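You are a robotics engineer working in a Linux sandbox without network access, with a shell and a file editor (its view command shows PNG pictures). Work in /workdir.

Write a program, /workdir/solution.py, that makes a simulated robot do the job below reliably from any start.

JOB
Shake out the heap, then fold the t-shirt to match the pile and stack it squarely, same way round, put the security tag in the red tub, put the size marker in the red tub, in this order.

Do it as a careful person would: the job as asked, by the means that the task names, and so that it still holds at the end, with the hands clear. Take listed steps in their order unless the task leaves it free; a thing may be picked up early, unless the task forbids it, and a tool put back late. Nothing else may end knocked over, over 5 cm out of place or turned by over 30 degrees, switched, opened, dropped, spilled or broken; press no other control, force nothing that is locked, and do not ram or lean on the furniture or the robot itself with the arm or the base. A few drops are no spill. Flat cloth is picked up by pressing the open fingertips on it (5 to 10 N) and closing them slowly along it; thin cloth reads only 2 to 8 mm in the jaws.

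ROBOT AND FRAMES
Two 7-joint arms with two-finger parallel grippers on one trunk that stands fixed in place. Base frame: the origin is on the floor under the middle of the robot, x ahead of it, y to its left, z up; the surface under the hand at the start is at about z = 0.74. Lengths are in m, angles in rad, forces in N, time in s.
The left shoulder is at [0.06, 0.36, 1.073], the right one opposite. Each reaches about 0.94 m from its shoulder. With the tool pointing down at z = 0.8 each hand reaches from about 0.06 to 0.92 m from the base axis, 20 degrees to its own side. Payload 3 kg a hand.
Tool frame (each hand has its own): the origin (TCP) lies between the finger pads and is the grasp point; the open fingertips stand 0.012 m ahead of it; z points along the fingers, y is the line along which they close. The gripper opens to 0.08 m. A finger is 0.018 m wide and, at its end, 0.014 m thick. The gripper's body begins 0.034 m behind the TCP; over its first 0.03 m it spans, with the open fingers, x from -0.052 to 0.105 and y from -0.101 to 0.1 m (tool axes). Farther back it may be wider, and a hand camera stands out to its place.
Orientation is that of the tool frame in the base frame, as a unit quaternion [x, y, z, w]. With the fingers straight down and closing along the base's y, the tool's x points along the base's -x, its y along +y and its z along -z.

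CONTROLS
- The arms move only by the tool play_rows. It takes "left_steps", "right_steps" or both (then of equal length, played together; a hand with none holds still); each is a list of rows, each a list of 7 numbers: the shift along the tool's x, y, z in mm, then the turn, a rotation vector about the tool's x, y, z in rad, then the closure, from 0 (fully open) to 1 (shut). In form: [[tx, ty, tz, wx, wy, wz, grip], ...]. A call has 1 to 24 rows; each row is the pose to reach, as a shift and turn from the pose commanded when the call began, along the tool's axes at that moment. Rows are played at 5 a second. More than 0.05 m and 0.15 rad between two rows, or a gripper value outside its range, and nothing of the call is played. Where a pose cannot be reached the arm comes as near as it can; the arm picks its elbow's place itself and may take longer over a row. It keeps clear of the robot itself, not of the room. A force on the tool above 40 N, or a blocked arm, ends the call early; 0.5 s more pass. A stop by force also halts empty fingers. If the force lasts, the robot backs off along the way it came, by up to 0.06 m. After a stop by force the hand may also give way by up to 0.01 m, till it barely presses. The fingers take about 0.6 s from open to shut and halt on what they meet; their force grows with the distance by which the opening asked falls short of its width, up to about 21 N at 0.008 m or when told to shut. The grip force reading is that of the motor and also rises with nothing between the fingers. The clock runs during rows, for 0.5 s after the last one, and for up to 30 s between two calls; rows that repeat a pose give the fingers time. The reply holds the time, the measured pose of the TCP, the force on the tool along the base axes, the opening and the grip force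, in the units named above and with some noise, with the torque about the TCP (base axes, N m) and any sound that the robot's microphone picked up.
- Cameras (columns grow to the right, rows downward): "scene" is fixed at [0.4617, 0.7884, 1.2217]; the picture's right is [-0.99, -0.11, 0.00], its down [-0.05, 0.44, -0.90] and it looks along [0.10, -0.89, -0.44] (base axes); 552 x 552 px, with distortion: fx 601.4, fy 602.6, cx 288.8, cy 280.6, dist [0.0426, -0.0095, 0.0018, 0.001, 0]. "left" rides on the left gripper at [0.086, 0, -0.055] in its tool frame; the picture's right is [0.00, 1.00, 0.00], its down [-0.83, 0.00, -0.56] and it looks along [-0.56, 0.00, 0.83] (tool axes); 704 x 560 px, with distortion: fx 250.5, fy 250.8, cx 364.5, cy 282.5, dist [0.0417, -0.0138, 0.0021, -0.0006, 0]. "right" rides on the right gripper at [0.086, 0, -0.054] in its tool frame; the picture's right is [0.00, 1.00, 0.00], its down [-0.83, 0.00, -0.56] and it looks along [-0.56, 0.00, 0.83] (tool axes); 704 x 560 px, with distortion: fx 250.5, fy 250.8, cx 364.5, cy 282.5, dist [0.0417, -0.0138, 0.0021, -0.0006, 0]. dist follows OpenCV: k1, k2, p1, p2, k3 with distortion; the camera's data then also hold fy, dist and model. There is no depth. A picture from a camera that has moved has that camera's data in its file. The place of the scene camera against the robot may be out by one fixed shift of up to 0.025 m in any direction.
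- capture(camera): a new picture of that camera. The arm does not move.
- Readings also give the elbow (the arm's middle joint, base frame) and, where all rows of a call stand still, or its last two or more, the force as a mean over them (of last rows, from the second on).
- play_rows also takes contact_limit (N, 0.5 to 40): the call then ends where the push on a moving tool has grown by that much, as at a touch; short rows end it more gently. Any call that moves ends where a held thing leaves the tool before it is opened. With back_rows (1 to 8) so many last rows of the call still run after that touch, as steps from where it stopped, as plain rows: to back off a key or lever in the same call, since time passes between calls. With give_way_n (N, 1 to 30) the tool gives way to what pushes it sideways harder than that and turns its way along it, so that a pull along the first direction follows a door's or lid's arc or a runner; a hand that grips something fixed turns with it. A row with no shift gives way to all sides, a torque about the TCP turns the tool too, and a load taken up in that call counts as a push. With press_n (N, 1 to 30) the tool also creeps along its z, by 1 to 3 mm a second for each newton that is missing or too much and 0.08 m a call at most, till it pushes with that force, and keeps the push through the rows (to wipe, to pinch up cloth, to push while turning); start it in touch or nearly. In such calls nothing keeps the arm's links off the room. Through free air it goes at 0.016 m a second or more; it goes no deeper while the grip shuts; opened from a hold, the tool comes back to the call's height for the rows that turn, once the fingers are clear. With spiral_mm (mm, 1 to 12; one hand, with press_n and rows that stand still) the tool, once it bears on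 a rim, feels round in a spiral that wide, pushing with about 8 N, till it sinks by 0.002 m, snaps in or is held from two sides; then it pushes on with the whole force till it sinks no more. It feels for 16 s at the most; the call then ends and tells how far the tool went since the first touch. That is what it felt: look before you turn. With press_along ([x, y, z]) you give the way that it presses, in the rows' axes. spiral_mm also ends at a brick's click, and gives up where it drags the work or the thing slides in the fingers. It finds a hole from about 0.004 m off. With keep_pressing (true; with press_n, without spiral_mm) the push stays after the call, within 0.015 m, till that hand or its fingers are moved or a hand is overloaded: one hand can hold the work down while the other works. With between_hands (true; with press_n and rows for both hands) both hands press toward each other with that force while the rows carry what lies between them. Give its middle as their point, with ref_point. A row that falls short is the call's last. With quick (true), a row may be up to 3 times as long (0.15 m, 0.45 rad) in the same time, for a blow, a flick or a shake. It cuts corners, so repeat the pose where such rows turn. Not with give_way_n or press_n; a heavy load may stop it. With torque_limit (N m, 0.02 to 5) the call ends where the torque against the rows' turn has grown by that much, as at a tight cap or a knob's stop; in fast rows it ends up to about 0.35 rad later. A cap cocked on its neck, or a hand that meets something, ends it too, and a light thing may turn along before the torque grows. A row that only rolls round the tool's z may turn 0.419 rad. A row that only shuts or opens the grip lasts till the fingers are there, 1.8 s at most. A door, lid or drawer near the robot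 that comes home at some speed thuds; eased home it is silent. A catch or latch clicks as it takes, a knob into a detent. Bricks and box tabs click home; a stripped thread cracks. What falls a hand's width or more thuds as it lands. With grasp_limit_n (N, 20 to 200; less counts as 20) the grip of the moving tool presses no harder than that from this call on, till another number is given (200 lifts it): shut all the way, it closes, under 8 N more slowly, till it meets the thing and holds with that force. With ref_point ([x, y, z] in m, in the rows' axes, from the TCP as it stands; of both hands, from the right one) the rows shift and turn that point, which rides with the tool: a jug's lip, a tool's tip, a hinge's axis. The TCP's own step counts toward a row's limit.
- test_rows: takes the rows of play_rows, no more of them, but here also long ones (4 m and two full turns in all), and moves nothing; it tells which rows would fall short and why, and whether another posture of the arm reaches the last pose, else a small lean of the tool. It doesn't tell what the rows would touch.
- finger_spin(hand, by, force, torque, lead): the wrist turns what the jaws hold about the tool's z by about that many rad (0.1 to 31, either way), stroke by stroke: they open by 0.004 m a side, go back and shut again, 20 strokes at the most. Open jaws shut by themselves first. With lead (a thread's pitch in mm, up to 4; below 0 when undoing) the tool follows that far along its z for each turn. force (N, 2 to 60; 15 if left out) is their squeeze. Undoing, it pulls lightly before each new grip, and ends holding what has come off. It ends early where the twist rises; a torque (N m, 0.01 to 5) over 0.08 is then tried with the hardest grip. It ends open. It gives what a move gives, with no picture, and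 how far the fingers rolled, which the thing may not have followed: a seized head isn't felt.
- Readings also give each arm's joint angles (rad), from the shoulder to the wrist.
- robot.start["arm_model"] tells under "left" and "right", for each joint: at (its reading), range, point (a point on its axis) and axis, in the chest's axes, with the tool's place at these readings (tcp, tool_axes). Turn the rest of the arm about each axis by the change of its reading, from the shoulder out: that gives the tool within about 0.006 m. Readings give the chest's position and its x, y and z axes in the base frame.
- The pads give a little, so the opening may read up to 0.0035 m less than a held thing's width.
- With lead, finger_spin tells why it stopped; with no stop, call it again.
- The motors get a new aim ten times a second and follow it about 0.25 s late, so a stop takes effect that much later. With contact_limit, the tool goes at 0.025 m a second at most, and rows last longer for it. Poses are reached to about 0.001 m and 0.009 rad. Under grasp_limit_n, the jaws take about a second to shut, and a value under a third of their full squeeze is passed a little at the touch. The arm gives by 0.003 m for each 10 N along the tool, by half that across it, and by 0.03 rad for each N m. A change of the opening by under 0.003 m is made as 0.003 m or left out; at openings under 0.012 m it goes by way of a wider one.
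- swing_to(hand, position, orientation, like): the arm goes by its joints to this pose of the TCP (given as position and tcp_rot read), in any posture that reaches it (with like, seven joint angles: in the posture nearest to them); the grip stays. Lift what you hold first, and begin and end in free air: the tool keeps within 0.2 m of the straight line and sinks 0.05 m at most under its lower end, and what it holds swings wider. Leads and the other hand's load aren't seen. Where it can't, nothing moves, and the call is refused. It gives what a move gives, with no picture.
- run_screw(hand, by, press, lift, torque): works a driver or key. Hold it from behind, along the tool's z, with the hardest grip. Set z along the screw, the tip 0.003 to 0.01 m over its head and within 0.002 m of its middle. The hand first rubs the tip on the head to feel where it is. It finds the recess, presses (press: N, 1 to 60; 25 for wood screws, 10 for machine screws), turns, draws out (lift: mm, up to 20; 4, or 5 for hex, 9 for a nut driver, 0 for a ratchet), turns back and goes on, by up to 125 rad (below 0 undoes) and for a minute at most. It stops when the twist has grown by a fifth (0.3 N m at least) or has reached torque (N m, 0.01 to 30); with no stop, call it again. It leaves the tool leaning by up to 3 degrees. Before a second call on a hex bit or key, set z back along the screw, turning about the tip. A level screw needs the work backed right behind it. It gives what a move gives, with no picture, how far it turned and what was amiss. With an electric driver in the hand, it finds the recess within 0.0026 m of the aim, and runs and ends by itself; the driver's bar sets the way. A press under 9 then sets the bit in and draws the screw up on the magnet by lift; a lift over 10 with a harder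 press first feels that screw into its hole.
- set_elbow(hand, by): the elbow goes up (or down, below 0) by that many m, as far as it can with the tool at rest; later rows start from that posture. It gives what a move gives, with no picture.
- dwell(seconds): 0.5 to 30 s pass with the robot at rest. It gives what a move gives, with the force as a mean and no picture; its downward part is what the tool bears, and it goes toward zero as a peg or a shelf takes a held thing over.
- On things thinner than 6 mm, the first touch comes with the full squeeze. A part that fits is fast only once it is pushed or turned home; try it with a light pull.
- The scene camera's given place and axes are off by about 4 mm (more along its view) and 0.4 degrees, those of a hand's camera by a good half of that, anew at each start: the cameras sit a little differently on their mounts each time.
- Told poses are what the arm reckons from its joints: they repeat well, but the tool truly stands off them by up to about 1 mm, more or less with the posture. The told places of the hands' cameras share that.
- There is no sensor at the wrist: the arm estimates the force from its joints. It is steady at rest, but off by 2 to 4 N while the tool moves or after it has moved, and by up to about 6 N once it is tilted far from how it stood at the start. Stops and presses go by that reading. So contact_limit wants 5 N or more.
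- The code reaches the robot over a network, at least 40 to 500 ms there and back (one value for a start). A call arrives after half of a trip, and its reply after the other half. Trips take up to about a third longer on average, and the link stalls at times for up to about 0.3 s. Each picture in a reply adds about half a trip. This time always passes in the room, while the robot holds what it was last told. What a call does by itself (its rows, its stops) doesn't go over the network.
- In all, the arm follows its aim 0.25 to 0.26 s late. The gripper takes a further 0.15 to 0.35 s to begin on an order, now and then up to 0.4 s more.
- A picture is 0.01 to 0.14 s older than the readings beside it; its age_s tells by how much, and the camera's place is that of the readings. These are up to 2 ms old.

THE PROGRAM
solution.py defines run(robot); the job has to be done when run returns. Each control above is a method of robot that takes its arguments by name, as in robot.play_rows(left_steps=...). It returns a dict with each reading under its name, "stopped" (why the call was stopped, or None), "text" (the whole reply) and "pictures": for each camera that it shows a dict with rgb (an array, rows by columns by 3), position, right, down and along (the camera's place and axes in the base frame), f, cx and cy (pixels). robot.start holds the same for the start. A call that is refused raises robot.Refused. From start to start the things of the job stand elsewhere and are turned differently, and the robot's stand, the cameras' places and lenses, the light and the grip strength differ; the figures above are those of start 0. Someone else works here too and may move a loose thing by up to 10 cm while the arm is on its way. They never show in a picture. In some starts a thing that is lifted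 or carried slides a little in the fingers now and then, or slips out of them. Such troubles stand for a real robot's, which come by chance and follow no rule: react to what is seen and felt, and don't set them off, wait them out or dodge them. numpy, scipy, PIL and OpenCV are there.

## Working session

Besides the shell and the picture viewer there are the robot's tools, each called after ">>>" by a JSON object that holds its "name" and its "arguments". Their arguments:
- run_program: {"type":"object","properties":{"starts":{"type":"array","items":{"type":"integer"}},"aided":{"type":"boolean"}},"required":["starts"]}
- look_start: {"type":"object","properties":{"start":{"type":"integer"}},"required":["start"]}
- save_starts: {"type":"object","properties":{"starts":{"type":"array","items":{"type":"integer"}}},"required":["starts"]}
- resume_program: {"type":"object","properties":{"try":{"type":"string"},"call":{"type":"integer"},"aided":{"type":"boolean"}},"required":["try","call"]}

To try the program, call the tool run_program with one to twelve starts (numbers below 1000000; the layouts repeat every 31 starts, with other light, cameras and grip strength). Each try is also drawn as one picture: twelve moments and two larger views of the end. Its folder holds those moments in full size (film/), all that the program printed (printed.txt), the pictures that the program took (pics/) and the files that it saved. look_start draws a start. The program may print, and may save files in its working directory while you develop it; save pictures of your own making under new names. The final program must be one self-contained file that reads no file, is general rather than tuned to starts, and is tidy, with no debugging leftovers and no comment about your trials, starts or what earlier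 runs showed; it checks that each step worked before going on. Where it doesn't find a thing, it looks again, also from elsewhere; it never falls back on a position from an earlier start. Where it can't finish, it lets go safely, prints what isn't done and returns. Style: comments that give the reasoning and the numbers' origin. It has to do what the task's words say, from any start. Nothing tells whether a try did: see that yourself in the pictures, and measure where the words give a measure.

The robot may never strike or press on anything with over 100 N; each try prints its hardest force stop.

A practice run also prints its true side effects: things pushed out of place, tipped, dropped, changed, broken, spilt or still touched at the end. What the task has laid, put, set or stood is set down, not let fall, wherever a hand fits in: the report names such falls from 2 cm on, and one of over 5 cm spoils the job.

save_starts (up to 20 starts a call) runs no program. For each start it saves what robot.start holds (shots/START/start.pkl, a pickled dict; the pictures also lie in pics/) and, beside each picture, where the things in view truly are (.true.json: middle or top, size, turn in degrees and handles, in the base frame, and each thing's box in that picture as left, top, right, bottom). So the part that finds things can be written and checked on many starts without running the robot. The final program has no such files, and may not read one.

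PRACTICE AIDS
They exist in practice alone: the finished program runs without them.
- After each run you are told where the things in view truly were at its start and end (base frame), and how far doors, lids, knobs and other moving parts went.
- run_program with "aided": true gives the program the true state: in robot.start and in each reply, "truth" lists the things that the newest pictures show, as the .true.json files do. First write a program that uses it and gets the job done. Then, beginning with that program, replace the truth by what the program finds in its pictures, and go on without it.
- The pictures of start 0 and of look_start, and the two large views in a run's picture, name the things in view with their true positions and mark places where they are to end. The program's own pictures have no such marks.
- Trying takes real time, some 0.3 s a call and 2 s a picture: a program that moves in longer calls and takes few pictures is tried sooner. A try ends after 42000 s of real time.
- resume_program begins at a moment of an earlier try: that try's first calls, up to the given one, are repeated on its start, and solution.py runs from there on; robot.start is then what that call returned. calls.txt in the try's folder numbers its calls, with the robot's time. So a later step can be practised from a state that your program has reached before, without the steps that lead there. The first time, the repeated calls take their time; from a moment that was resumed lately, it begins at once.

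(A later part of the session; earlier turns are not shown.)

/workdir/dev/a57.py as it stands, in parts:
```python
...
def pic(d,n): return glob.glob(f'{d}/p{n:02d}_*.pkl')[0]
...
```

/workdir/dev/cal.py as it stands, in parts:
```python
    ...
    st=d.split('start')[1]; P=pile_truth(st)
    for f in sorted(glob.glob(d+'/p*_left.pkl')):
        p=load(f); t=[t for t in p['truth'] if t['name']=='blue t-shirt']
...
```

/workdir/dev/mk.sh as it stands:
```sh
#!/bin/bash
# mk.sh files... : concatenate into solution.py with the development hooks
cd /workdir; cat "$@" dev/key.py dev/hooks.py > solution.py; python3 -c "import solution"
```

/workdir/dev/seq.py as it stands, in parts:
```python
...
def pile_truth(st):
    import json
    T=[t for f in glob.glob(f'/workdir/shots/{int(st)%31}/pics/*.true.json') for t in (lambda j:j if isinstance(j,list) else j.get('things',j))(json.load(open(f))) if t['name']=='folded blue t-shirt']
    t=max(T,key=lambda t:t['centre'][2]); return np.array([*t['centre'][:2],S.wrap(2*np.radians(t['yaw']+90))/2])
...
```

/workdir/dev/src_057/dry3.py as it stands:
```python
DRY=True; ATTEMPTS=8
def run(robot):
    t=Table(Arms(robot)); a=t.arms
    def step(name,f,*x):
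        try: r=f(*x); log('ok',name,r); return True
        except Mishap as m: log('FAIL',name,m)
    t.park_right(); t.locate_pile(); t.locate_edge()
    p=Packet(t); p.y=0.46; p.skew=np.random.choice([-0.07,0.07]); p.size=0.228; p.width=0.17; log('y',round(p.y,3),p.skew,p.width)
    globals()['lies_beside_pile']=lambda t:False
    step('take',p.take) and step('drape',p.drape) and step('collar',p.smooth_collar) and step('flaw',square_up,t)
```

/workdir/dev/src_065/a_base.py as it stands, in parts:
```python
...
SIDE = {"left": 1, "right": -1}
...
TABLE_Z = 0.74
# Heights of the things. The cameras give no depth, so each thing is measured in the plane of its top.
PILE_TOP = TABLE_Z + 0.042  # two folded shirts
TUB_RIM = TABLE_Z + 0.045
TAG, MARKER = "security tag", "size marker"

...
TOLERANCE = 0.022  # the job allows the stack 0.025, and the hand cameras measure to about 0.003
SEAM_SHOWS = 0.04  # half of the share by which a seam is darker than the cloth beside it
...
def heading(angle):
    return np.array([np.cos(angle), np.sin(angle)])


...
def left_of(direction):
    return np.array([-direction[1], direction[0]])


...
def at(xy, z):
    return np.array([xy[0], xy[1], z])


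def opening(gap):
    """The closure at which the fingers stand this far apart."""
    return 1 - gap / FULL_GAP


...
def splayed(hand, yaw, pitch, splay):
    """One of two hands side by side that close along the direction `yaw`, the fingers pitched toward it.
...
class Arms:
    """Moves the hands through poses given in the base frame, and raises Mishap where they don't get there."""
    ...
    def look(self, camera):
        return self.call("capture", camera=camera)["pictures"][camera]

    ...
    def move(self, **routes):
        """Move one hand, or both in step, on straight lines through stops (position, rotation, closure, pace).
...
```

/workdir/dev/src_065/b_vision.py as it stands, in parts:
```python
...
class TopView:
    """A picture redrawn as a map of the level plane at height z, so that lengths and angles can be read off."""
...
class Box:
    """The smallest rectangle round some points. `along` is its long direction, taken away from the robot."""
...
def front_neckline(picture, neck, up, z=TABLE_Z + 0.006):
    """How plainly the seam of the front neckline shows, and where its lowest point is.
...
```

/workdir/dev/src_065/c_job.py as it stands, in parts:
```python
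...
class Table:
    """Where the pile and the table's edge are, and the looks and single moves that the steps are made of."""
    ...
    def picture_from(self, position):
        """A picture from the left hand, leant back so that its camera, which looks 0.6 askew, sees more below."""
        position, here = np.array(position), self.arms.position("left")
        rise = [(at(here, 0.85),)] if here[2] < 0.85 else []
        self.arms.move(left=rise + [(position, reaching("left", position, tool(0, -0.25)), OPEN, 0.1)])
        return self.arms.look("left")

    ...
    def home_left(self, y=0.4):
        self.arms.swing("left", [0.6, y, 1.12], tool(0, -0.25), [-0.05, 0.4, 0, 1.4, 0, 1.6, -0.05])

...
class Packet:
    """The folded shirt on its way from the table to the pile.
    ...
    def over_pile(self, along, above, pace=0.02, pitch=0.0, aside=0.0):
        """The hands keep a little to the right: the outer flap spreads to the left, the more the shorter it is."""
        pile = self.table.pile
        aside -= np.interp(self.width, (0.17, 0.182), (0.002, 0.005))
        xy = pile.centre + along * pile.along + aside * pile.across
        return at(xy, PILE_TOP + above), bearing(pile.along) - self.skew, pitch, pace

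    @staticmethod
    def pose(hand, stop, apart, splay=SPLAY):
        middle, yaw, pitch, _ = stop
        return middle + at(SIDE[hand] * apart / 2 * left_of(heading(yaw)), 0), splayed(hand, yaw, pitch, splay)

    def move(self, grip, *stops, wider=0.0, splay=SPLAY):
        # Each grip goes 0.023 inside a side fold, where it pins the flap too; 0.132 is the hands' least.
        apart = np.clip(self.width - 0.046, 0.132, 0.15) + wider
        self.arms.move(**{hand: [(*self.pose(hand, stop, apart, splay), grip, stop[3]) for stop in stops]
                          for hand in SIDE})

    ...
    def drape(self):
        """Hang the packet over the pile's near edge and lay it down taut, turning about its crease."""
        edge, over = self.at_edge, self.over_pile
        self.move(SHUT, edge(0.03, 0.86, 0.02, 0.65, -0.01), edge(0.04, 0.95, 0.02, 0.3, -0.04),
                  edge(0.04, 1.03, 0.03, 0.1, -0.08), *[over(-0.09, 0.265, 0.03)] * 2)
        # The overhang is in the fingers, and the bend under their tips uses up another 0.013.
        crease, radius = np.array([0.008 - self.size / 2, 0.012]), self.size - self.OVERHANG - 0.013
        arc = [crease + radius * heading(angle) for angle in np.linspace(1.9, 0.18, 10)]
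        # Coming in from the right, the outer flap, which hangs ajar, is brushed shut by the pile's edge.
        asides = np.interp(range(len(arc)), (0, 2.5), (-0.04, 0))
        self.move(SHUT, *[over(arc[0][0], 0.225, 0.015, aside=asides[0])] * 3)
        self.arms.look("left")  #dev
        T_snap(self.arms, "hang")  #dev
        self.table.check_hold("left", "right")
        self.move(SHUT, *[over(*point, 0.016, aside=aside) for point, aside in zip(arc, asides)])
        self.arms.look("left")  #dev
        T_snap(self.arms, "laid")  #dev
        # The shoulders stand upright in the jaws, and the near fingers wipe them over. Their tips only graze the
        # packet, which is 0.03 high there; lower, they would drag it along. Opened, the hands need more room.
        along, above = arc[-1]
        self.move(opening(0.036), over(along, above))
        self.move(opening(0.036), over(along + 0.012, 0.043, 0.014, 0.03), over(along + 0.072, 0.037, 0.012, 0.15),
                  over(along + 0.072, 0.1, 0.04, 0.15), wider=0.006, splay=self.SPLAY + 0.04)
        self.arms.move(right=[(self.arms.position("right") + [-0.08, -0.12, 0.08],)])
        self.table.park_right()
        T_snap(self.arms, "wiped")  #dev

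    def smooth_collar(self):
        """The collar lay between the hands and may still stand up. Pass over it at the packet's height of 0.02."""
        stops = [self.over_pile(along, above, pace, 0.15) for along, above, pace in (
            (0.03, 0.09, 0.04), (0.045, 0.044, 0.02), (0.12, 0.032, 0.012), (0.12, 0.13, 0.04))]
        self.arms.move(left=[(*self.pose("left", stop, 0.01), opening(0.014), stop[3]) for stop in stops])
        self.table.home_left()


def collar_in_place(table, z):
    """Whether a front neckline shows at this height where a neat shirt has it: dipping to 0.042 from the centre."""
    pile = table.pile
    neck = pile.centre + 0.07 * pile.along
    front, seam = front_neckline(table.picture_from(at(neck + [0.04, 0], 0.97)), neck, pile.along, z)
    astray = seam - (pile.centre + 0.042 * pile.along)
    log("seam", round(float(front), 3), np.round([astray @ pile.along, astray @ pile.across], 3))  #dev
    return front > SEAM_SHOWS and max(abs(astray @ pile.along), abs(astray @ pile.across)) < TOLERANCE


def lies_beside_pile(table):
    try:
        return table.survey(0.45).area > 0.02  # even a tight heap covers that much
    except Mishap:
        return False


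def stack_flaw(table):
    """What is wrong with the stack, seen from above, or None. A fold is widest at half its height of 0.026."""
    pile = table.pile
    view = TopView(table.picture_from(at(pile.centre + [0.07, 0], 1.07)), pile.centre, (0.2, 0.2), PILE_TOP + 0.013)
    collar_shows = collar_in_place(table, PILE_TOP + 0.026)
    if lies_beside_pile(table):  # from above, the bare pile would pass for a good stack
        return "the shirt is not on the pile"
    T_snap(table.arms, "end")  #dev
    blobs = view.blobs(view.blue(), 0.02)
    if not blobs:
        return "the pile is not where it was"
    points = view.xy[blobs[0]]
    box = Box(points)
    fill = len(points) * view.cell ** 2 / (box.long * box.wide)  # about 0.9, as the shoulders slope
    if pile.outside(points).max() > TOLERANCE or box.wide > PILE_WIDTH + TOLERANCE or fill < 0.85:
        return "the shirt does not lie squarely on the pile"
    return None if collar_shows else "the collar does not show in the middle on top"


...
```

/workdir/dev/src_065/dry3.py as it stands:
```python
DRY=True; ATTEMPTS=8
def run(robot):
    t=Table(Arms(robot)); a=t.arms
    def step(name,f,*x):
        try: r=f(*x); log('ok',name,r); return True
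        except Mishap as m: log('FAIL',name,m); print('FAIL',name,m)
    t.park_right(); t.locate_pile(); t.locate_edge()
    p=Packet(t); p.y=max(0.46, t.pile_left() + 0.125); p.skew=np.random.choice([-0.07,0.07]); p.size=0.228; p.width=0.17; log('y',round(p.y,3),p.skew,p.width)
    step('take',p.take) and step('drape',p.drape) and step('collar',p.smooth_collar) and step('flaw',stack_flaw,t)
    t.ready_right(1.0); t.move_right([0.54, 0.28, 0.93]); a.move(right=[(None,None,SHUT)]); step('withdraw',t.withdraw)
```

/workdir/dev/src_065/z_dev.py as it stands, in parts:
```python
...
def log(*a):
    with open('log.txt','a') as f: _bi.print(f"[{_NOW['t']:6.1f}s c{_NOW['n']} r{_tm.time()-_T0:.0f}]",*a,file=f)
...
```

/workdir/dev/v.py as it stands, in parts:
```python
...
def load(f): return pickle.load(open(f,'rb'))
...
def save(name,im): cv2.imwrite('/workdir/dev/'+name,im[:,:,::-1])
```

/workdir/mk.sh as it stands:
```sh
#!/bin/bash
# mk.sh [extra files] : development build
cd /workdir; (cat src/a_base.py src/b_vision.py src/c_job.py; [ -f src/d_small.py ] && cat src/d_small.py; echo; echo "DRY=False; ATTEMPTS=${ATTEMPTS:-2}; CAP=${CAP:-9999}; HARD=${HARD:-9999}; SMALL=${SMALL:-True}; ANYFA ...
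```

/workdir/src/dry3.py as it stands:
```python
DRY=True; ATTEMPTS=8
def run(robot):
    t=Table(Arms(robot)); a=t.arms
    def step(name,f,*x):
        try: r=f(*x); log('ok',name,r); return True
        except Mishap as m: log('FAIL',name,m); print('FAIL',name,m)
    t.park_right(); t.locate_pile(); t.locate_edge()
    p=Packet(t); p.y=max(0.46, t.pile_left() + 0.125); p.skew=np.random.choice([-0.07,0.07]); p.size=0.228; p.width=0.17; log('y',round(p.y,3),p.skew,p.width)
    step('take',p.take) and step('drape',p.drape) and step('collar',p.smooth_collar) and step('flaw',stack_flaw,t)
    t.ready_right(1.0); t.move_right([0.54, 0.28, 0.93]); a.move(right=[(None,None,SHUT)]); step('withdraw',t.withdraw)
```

View /workdir/dev/o.png

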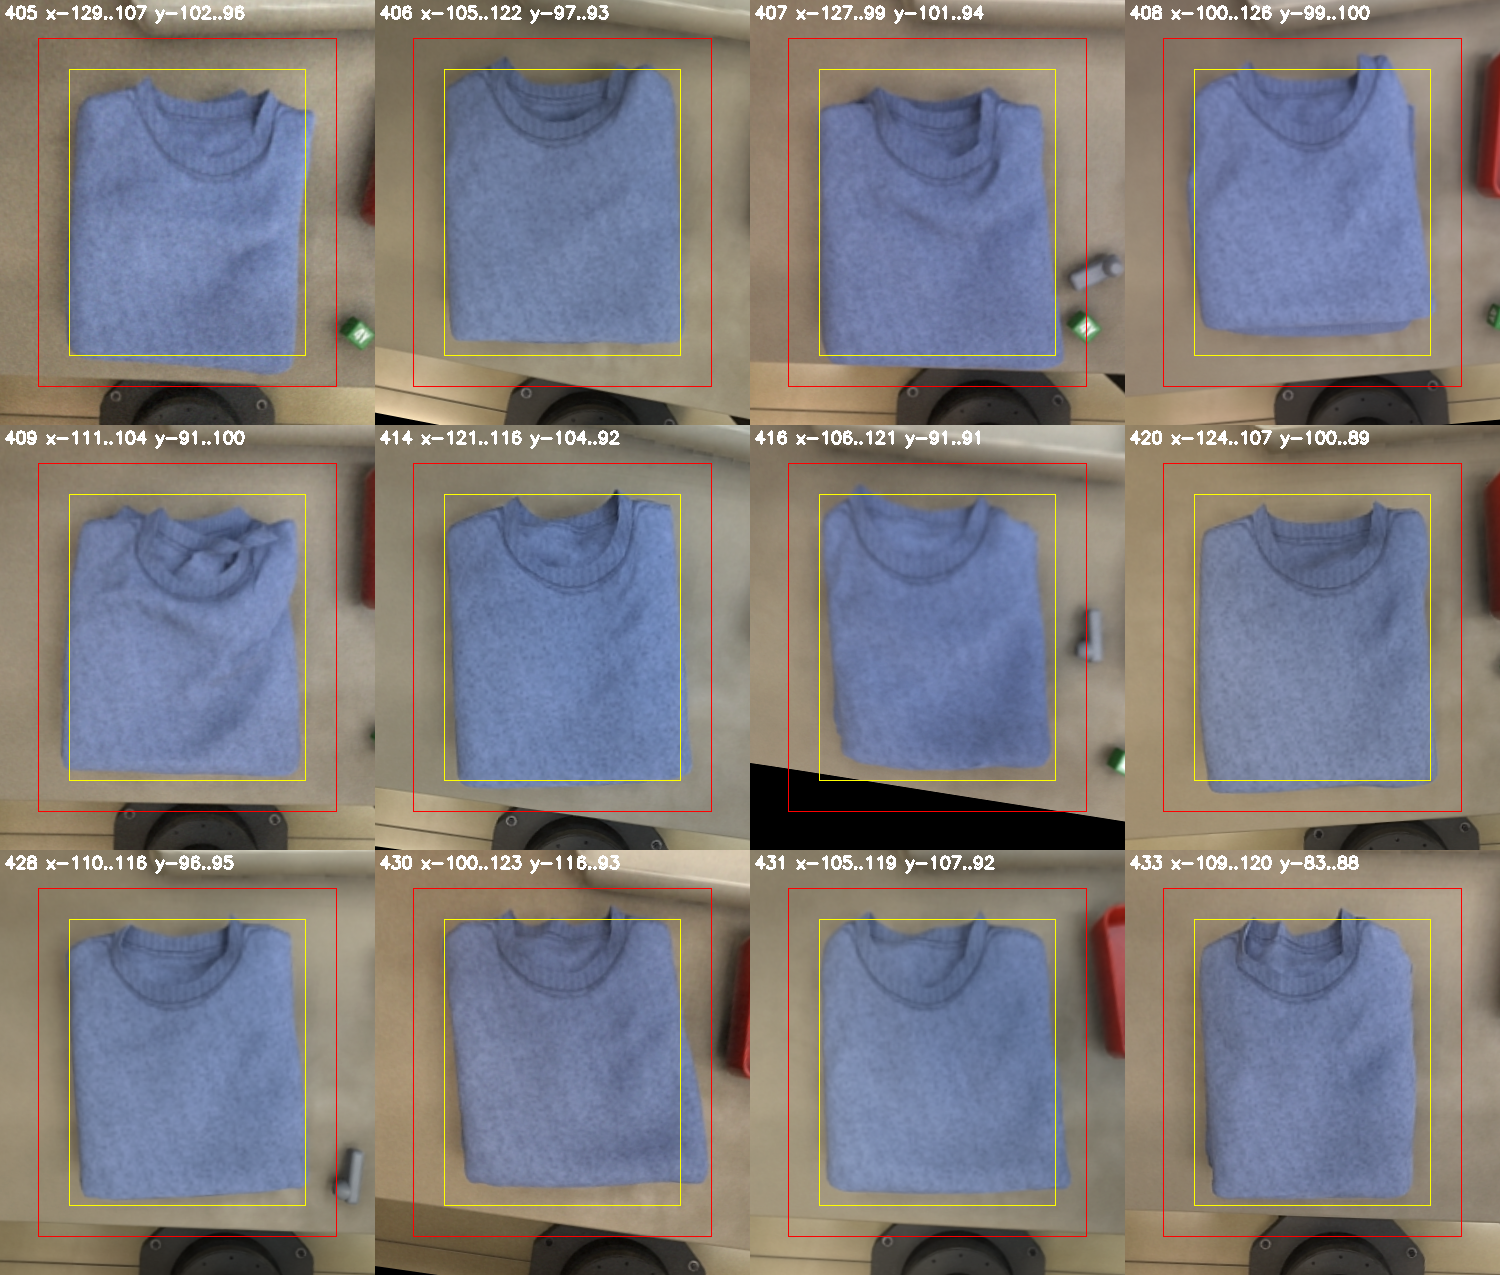

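```bash
cd /workdir/dev; python3 fin.py 065 rej; cp o.png o1.png; ls ../runs/065_start409/film; cat fin3.py fin7.py | head -80
```

```text
00_0s.png
01_25s.png
02_66s.png
03_92s.png
04_137s.png
05_177s.png
06_255s.png
07_323s.png
08_449s.png
09_560s.png
10_733s.png
11_797s.png
from fin import *
R=[]
for run in sys.argv[1].split(','):
  for d in sorted(glob.glob(f'/workdir/runs/{run}_start*')):
    st=d.split('start')[1]; P=pile_truth(st); L=lefts(d); pos=lambda f:json.load(open(f[:-4]+'.json'))['position']
    for a,b in checks(d,P):
        i=L.index(a); j=i-1
        while abs(pos(L[j])[1]-P[1])>0.04: j-=1
        pile=S.find_pile(pic(L[j])); W=[]
        fs=[f for f in L[j+1:i] if pos(f)[2]>1]
        for f in(fs[0],fs[-1]):
            p=pic(f); e=S.find_edge(p,0.47 if int(st)%31==23 else 0.42,0.015); c=S.Cloth(p,pile,e,0.752); fit=S.Fit(c,S.packet_template,np.pi+np.arange(-.7,.5,.02),.11)
            up,side=fit.local(c.points); sh=abs(abs(side)-.066)<.015; cr,tp=np.percentile(up[sh],(1,99))
            W.append((tp-cr,np.ptp(side),np.ptp(side[abs(up-0.035)<0.015]),np.ptp(side[abs(up-0.11)<0.015]),np.ptp(side[abs(up-0.17)<0.01])))
        v=S.TopView(pic(a),pile.centre,(0.19,0.17),0.795,0.001,S.bearing(pile.along)); q=(v.xy[v.blobs(v.blue(),0.01)[0]]-pile.centre)@v.axes.T*1000
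        near=[q[abs(q[:,1]-y)<10,0].min() for y in(55,-55)]; mid=q[abs(q[:,0]+40)<50]
        neck=pile.centre+0.07*pile.along; fr,seam=S.front_neckline(pic(b),neck,pile.along,0.807); ast=(seam-pile.centre-0.042*pile.along)@v.axes.T*1000
        W=(np.array(W)*1000).round().astype(int)
        R.append((W[0,1],f"{run}:{st} n{len(fs)} size {W[0,0]} droop {W[0,0]-W[1,0]:3d} w {W[0,1:]} -> {W[1,1:]} | near {near[0]:.0f},{near[1]:.0f} y {mid[:,1].min():.0f}..{mid[:,1].max():.0f} w {np.ptp(mid[:,1]):.0f} seam {ast.round()} {fr:.3f}"))
for r in sorted(R): print(r[1])
from fin import *
R=[]
for run in sys.argv[1].split(','):
  for d in sorted(glob.glob(f'/workdir/runs/{run}_start*')):
    st=d.split('start')[1]; P=pile_truth(st); L=lefts(d); pos=lambda f:json.load(open(f[:-4]+'.json'))['position']
    for k,(a,b) in enumerate(checks(d,P)):
        i=L.index(a); j=i-1
        while abs(pos(L[j])[1]-P[1])>0.04: j-=1
        pile=S.find_pile(pic(L[j])); e=0.47 if int(st)%31==23 else 0.42
        cl=[S.Cloth(pic(L[j-m]),pile,e) for m in(3,2,1)]
        fit=S.Fit(cl[0],S.half_template,np.pi+np.arange(-0.7,0.4,0.02),0.08); up,side=fit.local(cl[0].points); size=up.max()
        tips=[side[np.argmax(np.where(abs(s*side-0.055)<0.035,up+0.15*s*side,0))] for s in(1,-1)]; fit.origin=fit.point(0,np.clip(np.mean(tips),-.015,.015))
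        half=0.084 if run!='052' else 0.087; out=f'{run}:{st}:{k} size {size*1e3:.0f} tip {np.mean(tips)*1e3:3.0f}'
        for m,sign in enumerate((1,-1)):
            up,side=fit.local(cl[m].points); cuff=cl[m].points[np.argmax(np.where((up>.075)&(up<.12),sign*side,0))]; cu,cs=fit.local(cuff); body=(sign*side)[up<0.02].max()
            up,side=fit.local(cl[m+1].outline); edge=(sign*side)[(up>.05)&(up<.17)].max()
            prof=[int(1000*(sign*side)[abs(up-h)<0.015].max(initial=-0.1)) for h in(0.02,0.07,0.12,0.17)]
            out+=f' | body {body*1e3:.0f} cuff {cu*1e3:3.0f},{sign*cs*1e3:3.0f} half {half*1e3:.0f} edge {edge*1e3:3.0f} err {1e3*(edge-half):3.0f} {prof}'
            half-=np.clip(0.7*(edge-0.09),-.02,.02)
        print(out)
```

View /workdir/dev/o1.png

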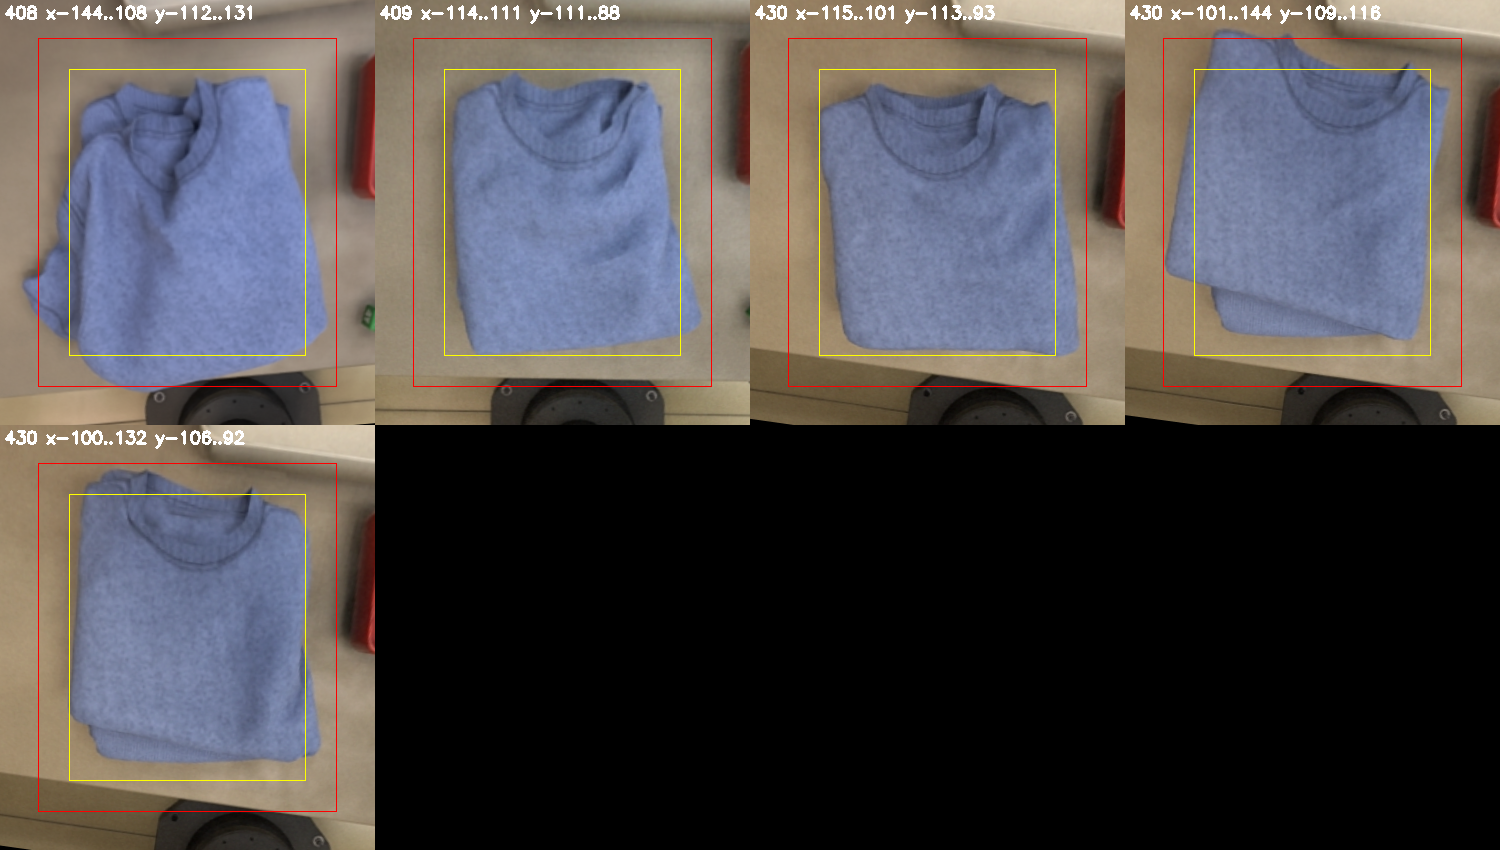

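View /workdir/runs/065_start409/film.png

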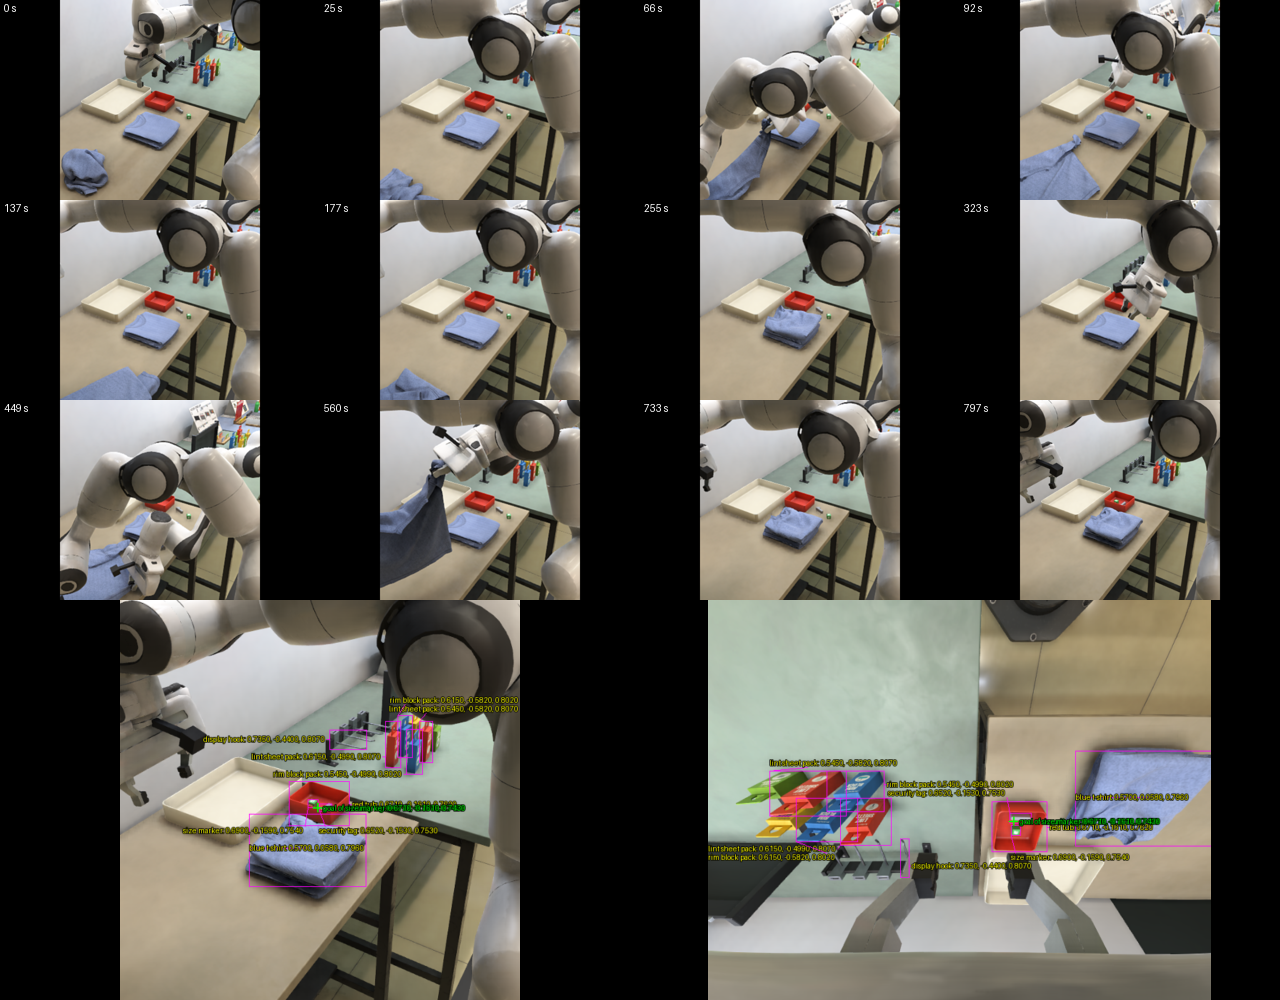

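```bash
cd /workdir; grep "] pile\|wiped\|laid" runs/057_start226/log.txt | cut -c1-100; sed -n 114,124p runs/057_start226/calls.txt
cat > src/collar.py <<'E'


def run(robot):
    table = Table(Arms(robot)); arms = table.arms
    c, yaw = np.array(VARS['pile'][:2]), VARS['pile'][2]
    a, b = heading(yaw), left_of(heading(yaw))
    table.pile = Box(np.array([c + i * 0.106 * a + j * 0.0875 * b for i in (-1, 1) for j in (-1, 1)]))
    pk = Packet(table); pk.width = 0.175; pk.skew = 0.02
    def snap(txt):
        arms.look("left")
        t = _NOW['shirt']; loc = lambda q: [int(1000 * v) for v in ((q[:2] - c) @ a, (q[:2] - c) @ b, q[2] - PILE_TOP)]
        C = sorted((loc(np.array(q)) for q in t['corners'])); C = sorted(C[:2], key=lambda c: -c[1]) + sorted(C[2:], key=lambda c: -c[1])
        print(txt, C, 'neck', loc(np.array(t['neck'])), 'top', round(t['top_z'] - PILE_TOP, 3))
    snap('before')
    for path in VARS['paths']:
        x, z, y = path[0]; X, Z, Y = path[-1]
        stops = [pk.over_pile(x - 0.015, 0.09, 0.04, 0.15, y), pk.over_pile(x, z, 0.02, 0.15, y)]
        stops += [pk.over_pile(x, z, 0.012, 0.15, y) for x, z, y in path[1:]] + [pk.over_pile(X, 0.09, 0.04, 0.15, Y)]
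        arms.move(left=[(*pk.pose("left", stop, 0.01), opening(0.014), stop[3]) for stop in stops])
        snap('pass')
    table.home_left()
    table.picture_from(at(c + [0.07, 0], 1.07))
E
```

```text
[   4.1s c5 r4] pile [0.575 0.186] 0.108 0.209 0.174 ([0.578, 0.186], np.float64(0.105))
[ 189.5s c85 r1761] pile [0.576 0.185] 0.124 0.21 0.174 ([0.578, 0.186], np.float64(0.105))
[ 239.2s c115 r2389] laid {'own_corners': [[0.632, 0.232, 0.822], [0.622, 0.153, 0.806], [0.586, 0.2
[ 249.2s c120 r2459] wiped {'own_corners': [[0.656, 0.225, 0.783], [0.642, 0.158, 0.788], [0.585, 0.
114 239.3 s capture
115 239.5 s capture
116 240.9 s play_rows
117 244.0 s play_rows
118 246.2 s play_rows
119 249.2 s swing_to
120 249.3 s capture
121 253.2 s play_rows
122 255.6 s swing_to
123 256.9 s play_rows
124 257.1 s capture
```

```bash
cd /workdir/dev; python3 fin3.py 065
```

```text
065:416 n2 size 212 droop  17 w [165 157 165 162] -> [167 156 166 160] | near -106,-108 y -93..86 w 179 seam [ 2. 12.] 0.091
065:433 n2 size 221 droop  21 w [168 160 168 164] -> [171 156 170 166] | near -107,-106 y -86..84 w 170 seam [14. 17.] 0.100
065:408 n2 size 218 droop  18 w [169 166 169 164] -> [171 167 169 162] | near -100,-101 y -97..101 w 198 seam [ 9. -5.] 0.091
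065:408 n2 size 218 droop  21 w [169 160 168 168] -> [169 160 169 166] | near -145,-130 y -111..134 w 245 seam [20. 18.] 0.032
065:409 n2 size 217 droop  17 w [172 165 172 171] -> [176 164 175 172] | near -117,-109 y -115..84 w 199 seam [-4.  5.] 0.090
065:407 n2 size 224 droop  21 w [173 168 171 170] -> [177 168 175 174] | near -121,-125 y -101..93 w 194 seam [-13.  -2.] 0.094
065:428 n2 size 216 droop  16 w [175 169 171 169] -> [175 168 175 170] | near -110,-104 y -100..91 w 191 seam [ 6. 16.] 0.091
065:431 n2 size 215 droop  15 w [177 172 174 174] -> [178 174 178 170] | near -105,-107 y -104..93 w 197 seam [4. 9.] 0.085
065:420 n3 size 223 droop  17 w [178 172 177 172] -> [180 174 180 174] | near -120,-117 y -97..93 w 190 seam [ 0. -9.] 0.100
065:406 n2 size 218 droop  14 w [179 177 177 173] -> [180 175 179 174] | near -102,-105 y -97..95 w 192 seam [17.  5.] 0.084
065:409 n2 size 222 droop  19 w [179 170 176 178] -> [183 170 180 180] | near -111,-114 y -96..96 w 192 seam [-18.  -9.] 0.095
065:430 n2 size 210 droop  16 w [179 170 179 178] -> [181 172 180 176] | near -111,-114 y -110..86 w 196 seam [-12.  -6.] 0.097
065:405 n2 size 222 droop  21 w [182 173 179 182] -> [180 171 179 180] | near -117,-126 y -94..95 w 189 seam [ -8. -22.] 0.083
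065:430 n2 size 206 droop  13 w [182 173 179 177] -> [184 174 181 178] | near -100,-100 y -106..95 w 201 seam [15. -5.] 0.093
065:414 n2 size 227 droop  21 w [183 179 182 179] -> [182 176 182 180] | near -118,-114 y -107..87 w 194 seam [2. 0.] 0.099
065:430 n2 size 220 droop  20 w [183 173 178 180] -> [183 174 179 180] | near -100,-102 y -114..88 w 202 seam [12.  0.] 0.097
065:430 n2 size 214 droop  18 w [187 176 181 186] -> [188 178 188 184] | near -100,-105 y -92..121 w 213 seam [ 23. -33.] 0.091
```

```bash
cd /workdir; VARS="pile=(0.576,0.185,0.124),paths=[[(0.03,0.044,0),(0.07,0.034,0),(0.12,0.024,0)],[(0.015,0.044,-0.025),(0.07,0.035,-0.035),(0.12,0.025,-0.045)],[(0.03,0.046,0.03),(0.07,0.037,0.037),(0.12,0.025,0.045)]]" ./mk.sh src/collar.py
```

```text
(no output)
```

>>> {"name": "resume_program", "arguments": {"try": "057_start226", "call": 120, "aided": true}}

```text
start 226: the program ran to its end; ended at 268 s after 10 calls; force stops 0; side effects: none; picture: runs/066_start226/film.png
truly, at the start (base frame, m): blue t-shirt middle [0.669, 0.493, 0.77], its own corners (two of the hem, then the upper outer ends) [[0.598, 0.485, 0.742], [0.653, 0.491, 0.741], [0.705, 0.391, 0.741], [0.609, 0.568, 0.741]], the middle of its top edge [0.756, 0.466, 0.744], 20% lying open; security tag middle [0.509, -0.034, 0.749], turned 153.0 degrees; red tub top [0.636, -0.013, 0.743], turned -88.0 degrees; size marker middle [0.552, -0.113, 0.75], turned -162.0 degrees; folded blue t-shirt middle [0.578, 0.186, 0.771], turned -84.0 degrees; folded blue t-shirt middle [0.59, 0.195, 0.75], turned -87.0 degrees; lint sheet pack middle [0.615, -0.399, 0.807], turned -86.0 degrees; rim block pack middle [0.545, -0.399, 0.802], turned -85.0 degrees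; display hook middle [0.735, -0.34, 0.807], turned -90.0 degrees; display hook middle [0.735, -0.4, 0.807], turned -90.0 degrees; lint sheet pack middle [0.545, -0.482, 0.807], turned -86.0 degrees; red tub middle [0.636, -0.013, 0.762], turned -88.0 degrees; rim block pack middle [0.615, -0.482, 0.802], turned -94.0 degrees; display hook middle [0.735, -0.46, 0.807], turned -90.0 degrees
truly, at the end (base frame, m): blue t-shirt middle [0.57, 0.183, 0.795], its own corners (two of the hem, then the upper outer ends) [[0.657, 0.225, 0.783], [0.642, 0.157, 0.787], [0.591, 0.223, 0.798], [0.59, 0.22, 0.782]], the middle of its top edge [0.664, 0.208, 0.799], 24% lying open; security tag middle [0.509, -0.034, 0.749], turned 153.0 degrees; red tub top [0.636, -0.013, 0.743], turned -88.0 degrees; size marker middle [0.552, -0.113, 0.75], turned -162.0 degrees; rim block pack middle [0.545, -0.399, 0.802], turned -85.0 degrees; folded blue t-shirt middle [0.578, 0.186, 0.771], turned -84.0 degrees; folded blue t-shirt middle [0.59, 0.195, 0.75], turned -87.0 degrees; lint sheet pack middle [0.615, -0.399, 0.807], turned -86.0 degrees; lint sheet pack middle [0.545, -0.482, 0.807], turned -86.0 degrees; rim block pack middle [0.615, -0.482, 0.802], turned -94.0 degrees; red tub middle [0.636, -0.013, 0.762], turned -88.0 degrees; clothes basket middle [0.877, 0.115, 0.765], turned -91.0 degrees; display hook middle [0.735, -0.34, 0.807], turned -90.0 degrees; display hook middle [0.735, -0.4, 0.807], turned -90.0 degrees; display hook middle [0.735, -0.46, 0.807], turned -90.0 degrees
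before [[-114, 58, 18], [-106, -97, 8], [72, 89, 7], [87, -79, 7]] neck [53, 18, 44] top 0.047
pass [[-114, 58, 18], [-106, -97, 8], [71, 91, 6], [88, -80, 5]] neck [76, 12, 22] top 0.039
pass [[-113, 57, 21], [-104, -97, 9], [72, 92, 4], [92, -85, 10]] neck [80, 13, 24] top 0.039
pass [[-96, 70, 23], [-101, -92, 17], [75, 92, 0], [92, -89, 4]] neck [90, 11, 17] top 0.038
```

```bash
cd /workdir/dev; cat > cw.py <<'E'
from a57 import *
ims=[]
for name in sys.argv[1:]:
    name,*n=name.split(':'); d='/workdir/runs/'+name; P=pile_truth(name.split('start')[1])
    f=pic(d,int(n[0])) if n else sorted(glob.glob(d+'/p*_left.pkl'))[-1]
    v=S.TopView(load(f),np.array(P[:2]),(0.15,0.13),0.80,0.0006,P[2]); im=np.ascontiguousarray(np.clip(v.rgb*(150/np.percentile(v.rgb,80)),0,255).astype(np.uint8)[::-1,::-1]); H,W=im.shape[:2]
    cv2.rectangle(im,(int(W/2-.0945/.0006),int(H/2-.1145/.0006)),(int(W/2+.0945/.0006),int(H/2+.1145/.0006)),(255,255,0),1); cv2.putText(im,name,(4,18),0,0.55,(255,255,255),2); ims.append(im)
save('o.png',np.hstack(ims))
E
python3 cw.py 057_start226:32 066_start226
```

```text
(no output)
```

View /workdir/dev/o.png

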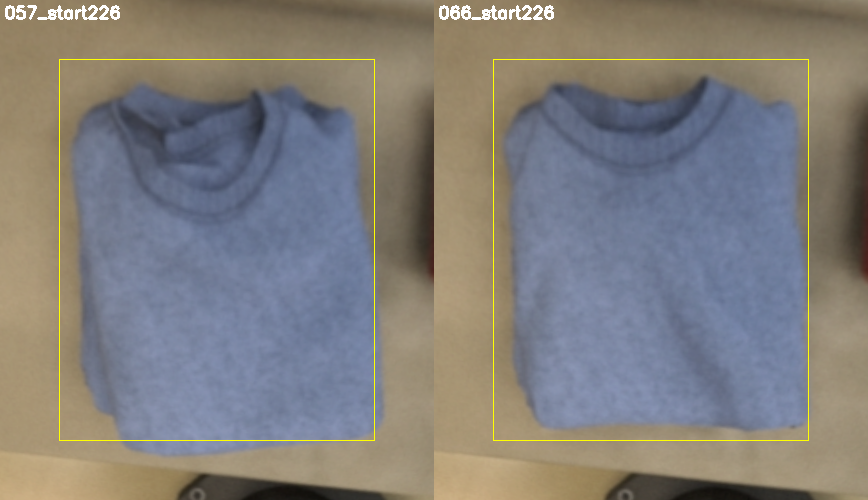

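```bash
cd /workdir; python3 - <<'E'
s=open('src/c_job.py').read()
def rep(a,b):
    global s
    assert s.count(a)==1,a
    s=s.replace(a,b)
rep('''        """The hands keep a little to the right: the outer flap spreads to the left, the more the shorter it is."""
        pile = self.table.pile
        aside -= np.interp(self.width, (0.17, 0.182), (0.002, 0.005))
''','''        pile = self.table.pile
''')
rep('''    def pose(hand, stop, apart, splay=SPLAY):
        middle, yaw, pitch, _ = stop
        return middle + at(SIDE[hand] * apart / 2 * left_of(heading(yaw)), 0), splayed(hand, yaw, pitch, splay)

    def move(self, grip, *stops, wider=0.0, splay=SPLAY):
''','''    def pose(hand, stop, apart, splay=SPLAY, left_up=0.0):
        middle, yaw, pitch, _ = stop
        offset = at(SIDE[hand] * apart / 2 * left_of(heading(yaw)), left_up * (hand == "left"))
        return middle + offset, splayed(hand, yaw, pitch, splay)

    def move(self, grip, *stops, wider=0.0, **stance):
''')
rep("self.pose(hand, stop, apart, splay), grip","self.pose(hand, stop, apart, **stance), grip")
rep('''        # packet, which is 0.03 high there; lower, they would drag it along. Opened, the hands need more room.
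''','''        # packet, which is 0.03 high there and a little more on the left, where both sleeves end; lower, they would
        # drag it along. Opened, the hands need more room between them.
''')
rep("wider=0.006, splay=self.SPLAY + 0.04)","wider=0.006, splay=self.SPLAY + 0.04, left_up=0.004)")
s=s[:s.index("    def smooth_collar")]+'''    def smooth_collar(self):
        """The collar lay between the hands, and may stand up or lie turned in, which sets its seam back.

        Stroke it outward till the seam is in place, following the packet as it thins from chest to neck. The
        first stroke is the lightest; the last goes over the thick left side and may draw the shirt on a little.
        """
        for start, low, aside in ((0.045, 0.032, 0.0), (0.02, 0.025, -0.03), (0.02, 0.025, 0.0), (0.03, 0.026, 0.03)):
            stops = [self.over_pile(along, above, pace, 0.15, aside) for along, above, pace in (
                (start - 0.015, 0.09, 0.04), (start, 0.044, 0.02), (0.12, low, 0.012), (0.12, 0.13, 0.04))]
            self.arms.move(left=[(*self.pose("left", stop, 0.01), opening(0.014), stop[3]) for stop in stops])
            self.table.home_left()
            offset = collar_offset(self.table, STACK_TOP)
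            if DRY: continue  #dev
            if offset is not None and offset[0] > -0.006:
                return


def collar_offset(table, z):
    """How far, along and across the pile, a front neckline at this height is out of place; None if none shows.

    On a neatly folded shirt it dips to 0.042 from the centre.
    """
    pile = table.pile
    neck = pile.centre + 0.07 * pile.along
    front, seam = front_neckline(table.picture_from(at(neck + [0.04, 0], 0.97)), neck, pile.along, z)
    astray = seam - (pile.centre + 0.042 * pile.along)
    log("seam", round(float(front), 3), np.round([astray @ pile.along, astray @ pile.across], 3))  #dev
    return np.array([astray @ pile.along, astray @ pile.across]) if front > SEAM_SHOWS else None


def collar_in_place(table, z):
    offset = collar_offset(table, z)
    return offset is not None and abs(offset).max() < TOLERANCE


'''+s[s.index("def lies_beside_pile"):]
rep("collar_in_place(table, PILE_TOP + 0.026)","collar_in_place(table, STACK_TOP)")
open('src/c_job.py','w').write(s)
s=open('src/a_base.py').read()
rep("PILE_TOP = TABLE_Z + 0.042  # two folded shirts\n","PILE_TOP = TABLE_Z + 0.042  # two folded shirts\nSTACK_TOP = PILE_TOP + 0.026  # a freshly folded one is loftier\n")
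open('src/a_base.py','w').write(s)
s=open('src/collar.py').read()
s=s[:s.index("    snap('before')")]+'''    pk.smooth_collar(); snap('after'); table.picture_from(at(c + [0.07, 0], 1.07))
'''
open('src/collar2.py','w').write(s)
E
VARS="pile=(0.576,0.185,0.124)" ./mk.sh src/collar2.py
```

```text
(no output)
```

>>> {"name": "resume_program", "arguments": {"try": "057_start226", "call": 120, "aided": true}}

```text
start 226: the program ran to its end; ended at 294 s after 22 calls; force stops 0; side effects: none; picture: runs/067_start226/film.png
truly, at the start (base frame, m): blue t-shirt middle [0.669, 0.493, 0.77], its own corners (two of the hem, then the upper outer ends) [[0.598, 0.485, 0.742], [0.653, 0.491, 0.741], [0.705, 0.391, 0.741], [0.609, 0.568, 0.741]], the middle of its top edge [0.756, 0.466, 0.744], 20% lying open; security tag middle [0.509, -0.034, 0.749], turned 153.0 degrees; red tub top [0.636, -0.013, 0.743], turned -88.0 degrees; size marker middle [0.552, -0.113, 0.75], turned -162.0 degrees; folded blue t-shirt middle [0.578, 0.186, 0.771], turned -84.0 degrees; folded blue t-shirt middle [0.59, 0.195, 0.75], turned -87.0 degrees; lint sheet pack middle [0.615, -0.399, 0.807], turned -86.0 degrees; rim block pack middle [0.545, -0.399, 0.802], turned -85.0 degrees; display hook middle [0.735, -0.34, 0.807], turned -90.0 degrees; display hook middle [0.735, -0.4, 0.807], turned -90.0 degrees; lint sheet pack middle [0.545, -0.482, 0.807], turned -86.0 degrees; red tub middle [0.636, -0.013, 0.762], turned -88.0 degrees; rim block pack middle [0.615, -0.482, 0.802], turned -94.0 degrees; display hook middle [0.735, -0.46, 0.807], turned -90.0 degrees
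truly, at the end (base frame, m): blue t-shirt middle [0.57, 0.182, 0.795], its own corners (two of the hem, then the upper outer ends) [[0.658, 0.224, 0.783], [0.642, 0.157, 0.787], [0.591, 0.223, 0.799], [0.59, 0.22, 0.782]], the middle of its top edge [0.677, 0.206, 0.784], 26% lying open; security tag middle [0.509, -0.034, 0.749], turned 153.0 degrees; red tub top [0.636, -0.013, 0.743], turned -88.0 degrees; size marker middle [0.552, -0.113, 0.75], turned -162.0 degrees; rim block pack middle [0.545, -0.399, 0.802], turned -85.0 degrees; folded blue t-shirt middle [0.578, 0.186, 0.771], turned -84.0 degrees; folded blue t-shirt middle [0.59, 0.195, 0.75], turned -87.0 degrees; lint sheet pack middle [0.615, -0.399, 0.807], turned -86.0 degrees; lint sheet pack middle [0.545, -0.482, 0.807], turned -86.0 degrees; rim block pack middle [0.615, -0.482, 0.802], turned -94.0 degrees; red tub middle [0.636, -0.013, 0.762], turned -88.0 degrees; clothes basket middle [0.877, 0.115, 0.765], turned -91.0 degrees; display hook middle [0.735, -0.34, 0.807], turned -90.0 degrees; display hook middle [0.735, -0.4, 0.807], turned -90.0 degrees; display hook middle [0.735, -0.46, 0.807], turned -90.0 degrees
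after [[-97, 71, 21], [-103, -94, 9], [113, 64, 4], [91, -90, 2]] neck [102, 8, 2] top 0.035
```

```bash
cd /workdir/dev; grep -v picture ../runs/067_start226/log.txt; python3 cw.py 057_start226:32 067_start226; cd ..; ./mk.sh src/dry3.py
```

```text
[ 257.0s c4 r21] seam 0.074 [-0.019  0.005]
[ 268.1s c9 r53] seam 0.076 [-0.015  0.008]
[ 279.9s c14 r87] seam 0.076 [-0.012  0.014]
[ 291.6s c19 r114] seam 0.077 [0.007 0.013]
```

View /workdir/dev/o.png

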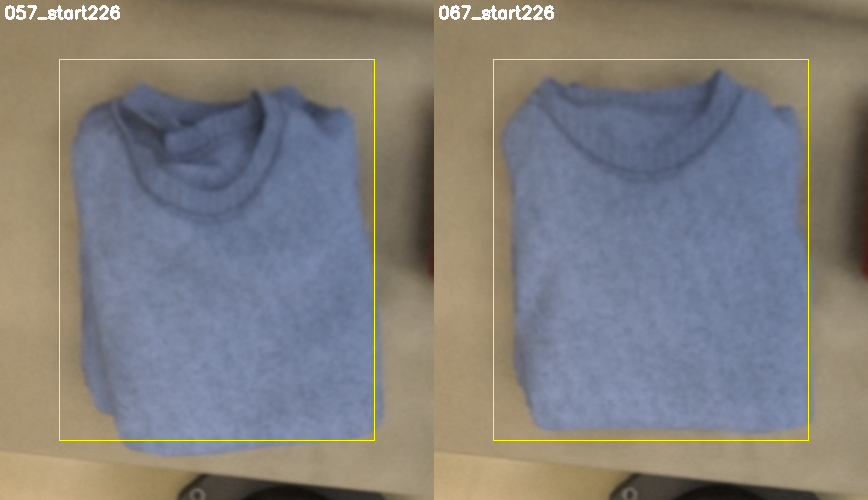

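```bash
cd /workdir; sed -i 's/if offset is not None and offset\[0\] > -0.006:/if offset is None or offset[0] > -0.006:  # strokes do not mend a shirt that shows no collar at all/' src/c_job.py; ./mk.sh src/dry3.py
```

```text
(no output)
```

>>> {"name": "resume_program", "arguments": {"try": "064_start44", "call": 1, "aided": true}}

```text
start 44: the program ran to its end; ended at 155 s after 72 calls; force stops 0; side effects: none; picture: runs/068_start44/film.png
truly, at the start (base frame, m): blue t-shirt middle [0.669, 0.293, 0.77], its own corners (two of the hem, then the upper outer ends) [[0.598, 0.285, 0.742], [0.653, 0.291, 0.741], [0.705, 0.191, 0.741], [0.609, 0.368, 0.741]], the middle of its top edge [0.755, 0.266, 0.744], 20% lying open; security tag middle [0.596, -0.206, 0.749], turned -172.0 degrees; red tub top [0.626, -0.321, 0.743], turned 93.0 degrees; size marker middle [0.482, -0.253, 0.75], turned -22.0 degrees; red tub middle [0.626, -0.321, 0.762], turned 93.0 degrees; folded blue t-shirt middle [0.583, -0.065, 0.771], turned -84.0 degrees; rim block pack middle [0.545, -0.599, 0.802], turned -85.0 degrees; folded blue t-shirt middle [0.594, -0.057, 0.75], turned -87.0 degrees; lint sheet pack middle [0.615, -0.599, 0.807], turned -86.0 degrees; lint sheet pack middle [0.545, -0.682, 0.807], turned -85.0 degrees; display hook middle [0.735, -0.54, 0.807], turned -90.0 degrees; rim block pack middle [0.615, -0.682, 0.802], turned -94.0 degrees
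truly, at the end (base frame, m): blue t-shirt middle [0.669, 0.293, 0.77], its own corners (two of the hem, then the upper outer ends) [[0.598, 0.285, 0.742], [0.653, 0.291, 0.741], [0.705, 0.191, 0.741], [0.609, 0.368, 0.741]], the middle of its top edge [0.755, 0.266, 0.744], 20% lying open; security tag middle [0.596, -0.206, 0.749], turned -172.0 degrees; red tub top [0.626, -0.321, 0.743], turned 93.0 degrees; size marker middle [0.482, -0.253, 0.75], turned -22.0 degrees; red tub middle [0.626, -0.321, 0.762], turned 93.0 degrees; folded blue t-shirt middle [0.583, -0.065, 0.771], turned -84.0 degrees; folded blue t-shirt middle [0.594, -0.057, 0.75], turned -87.0 degrees; rim block pack middle [0.545, -0.599, 0.802], turned -85.0 degrees; lint sheet pack middle [0.615, -0.599, 0.807], turned -86.0 degrees
```

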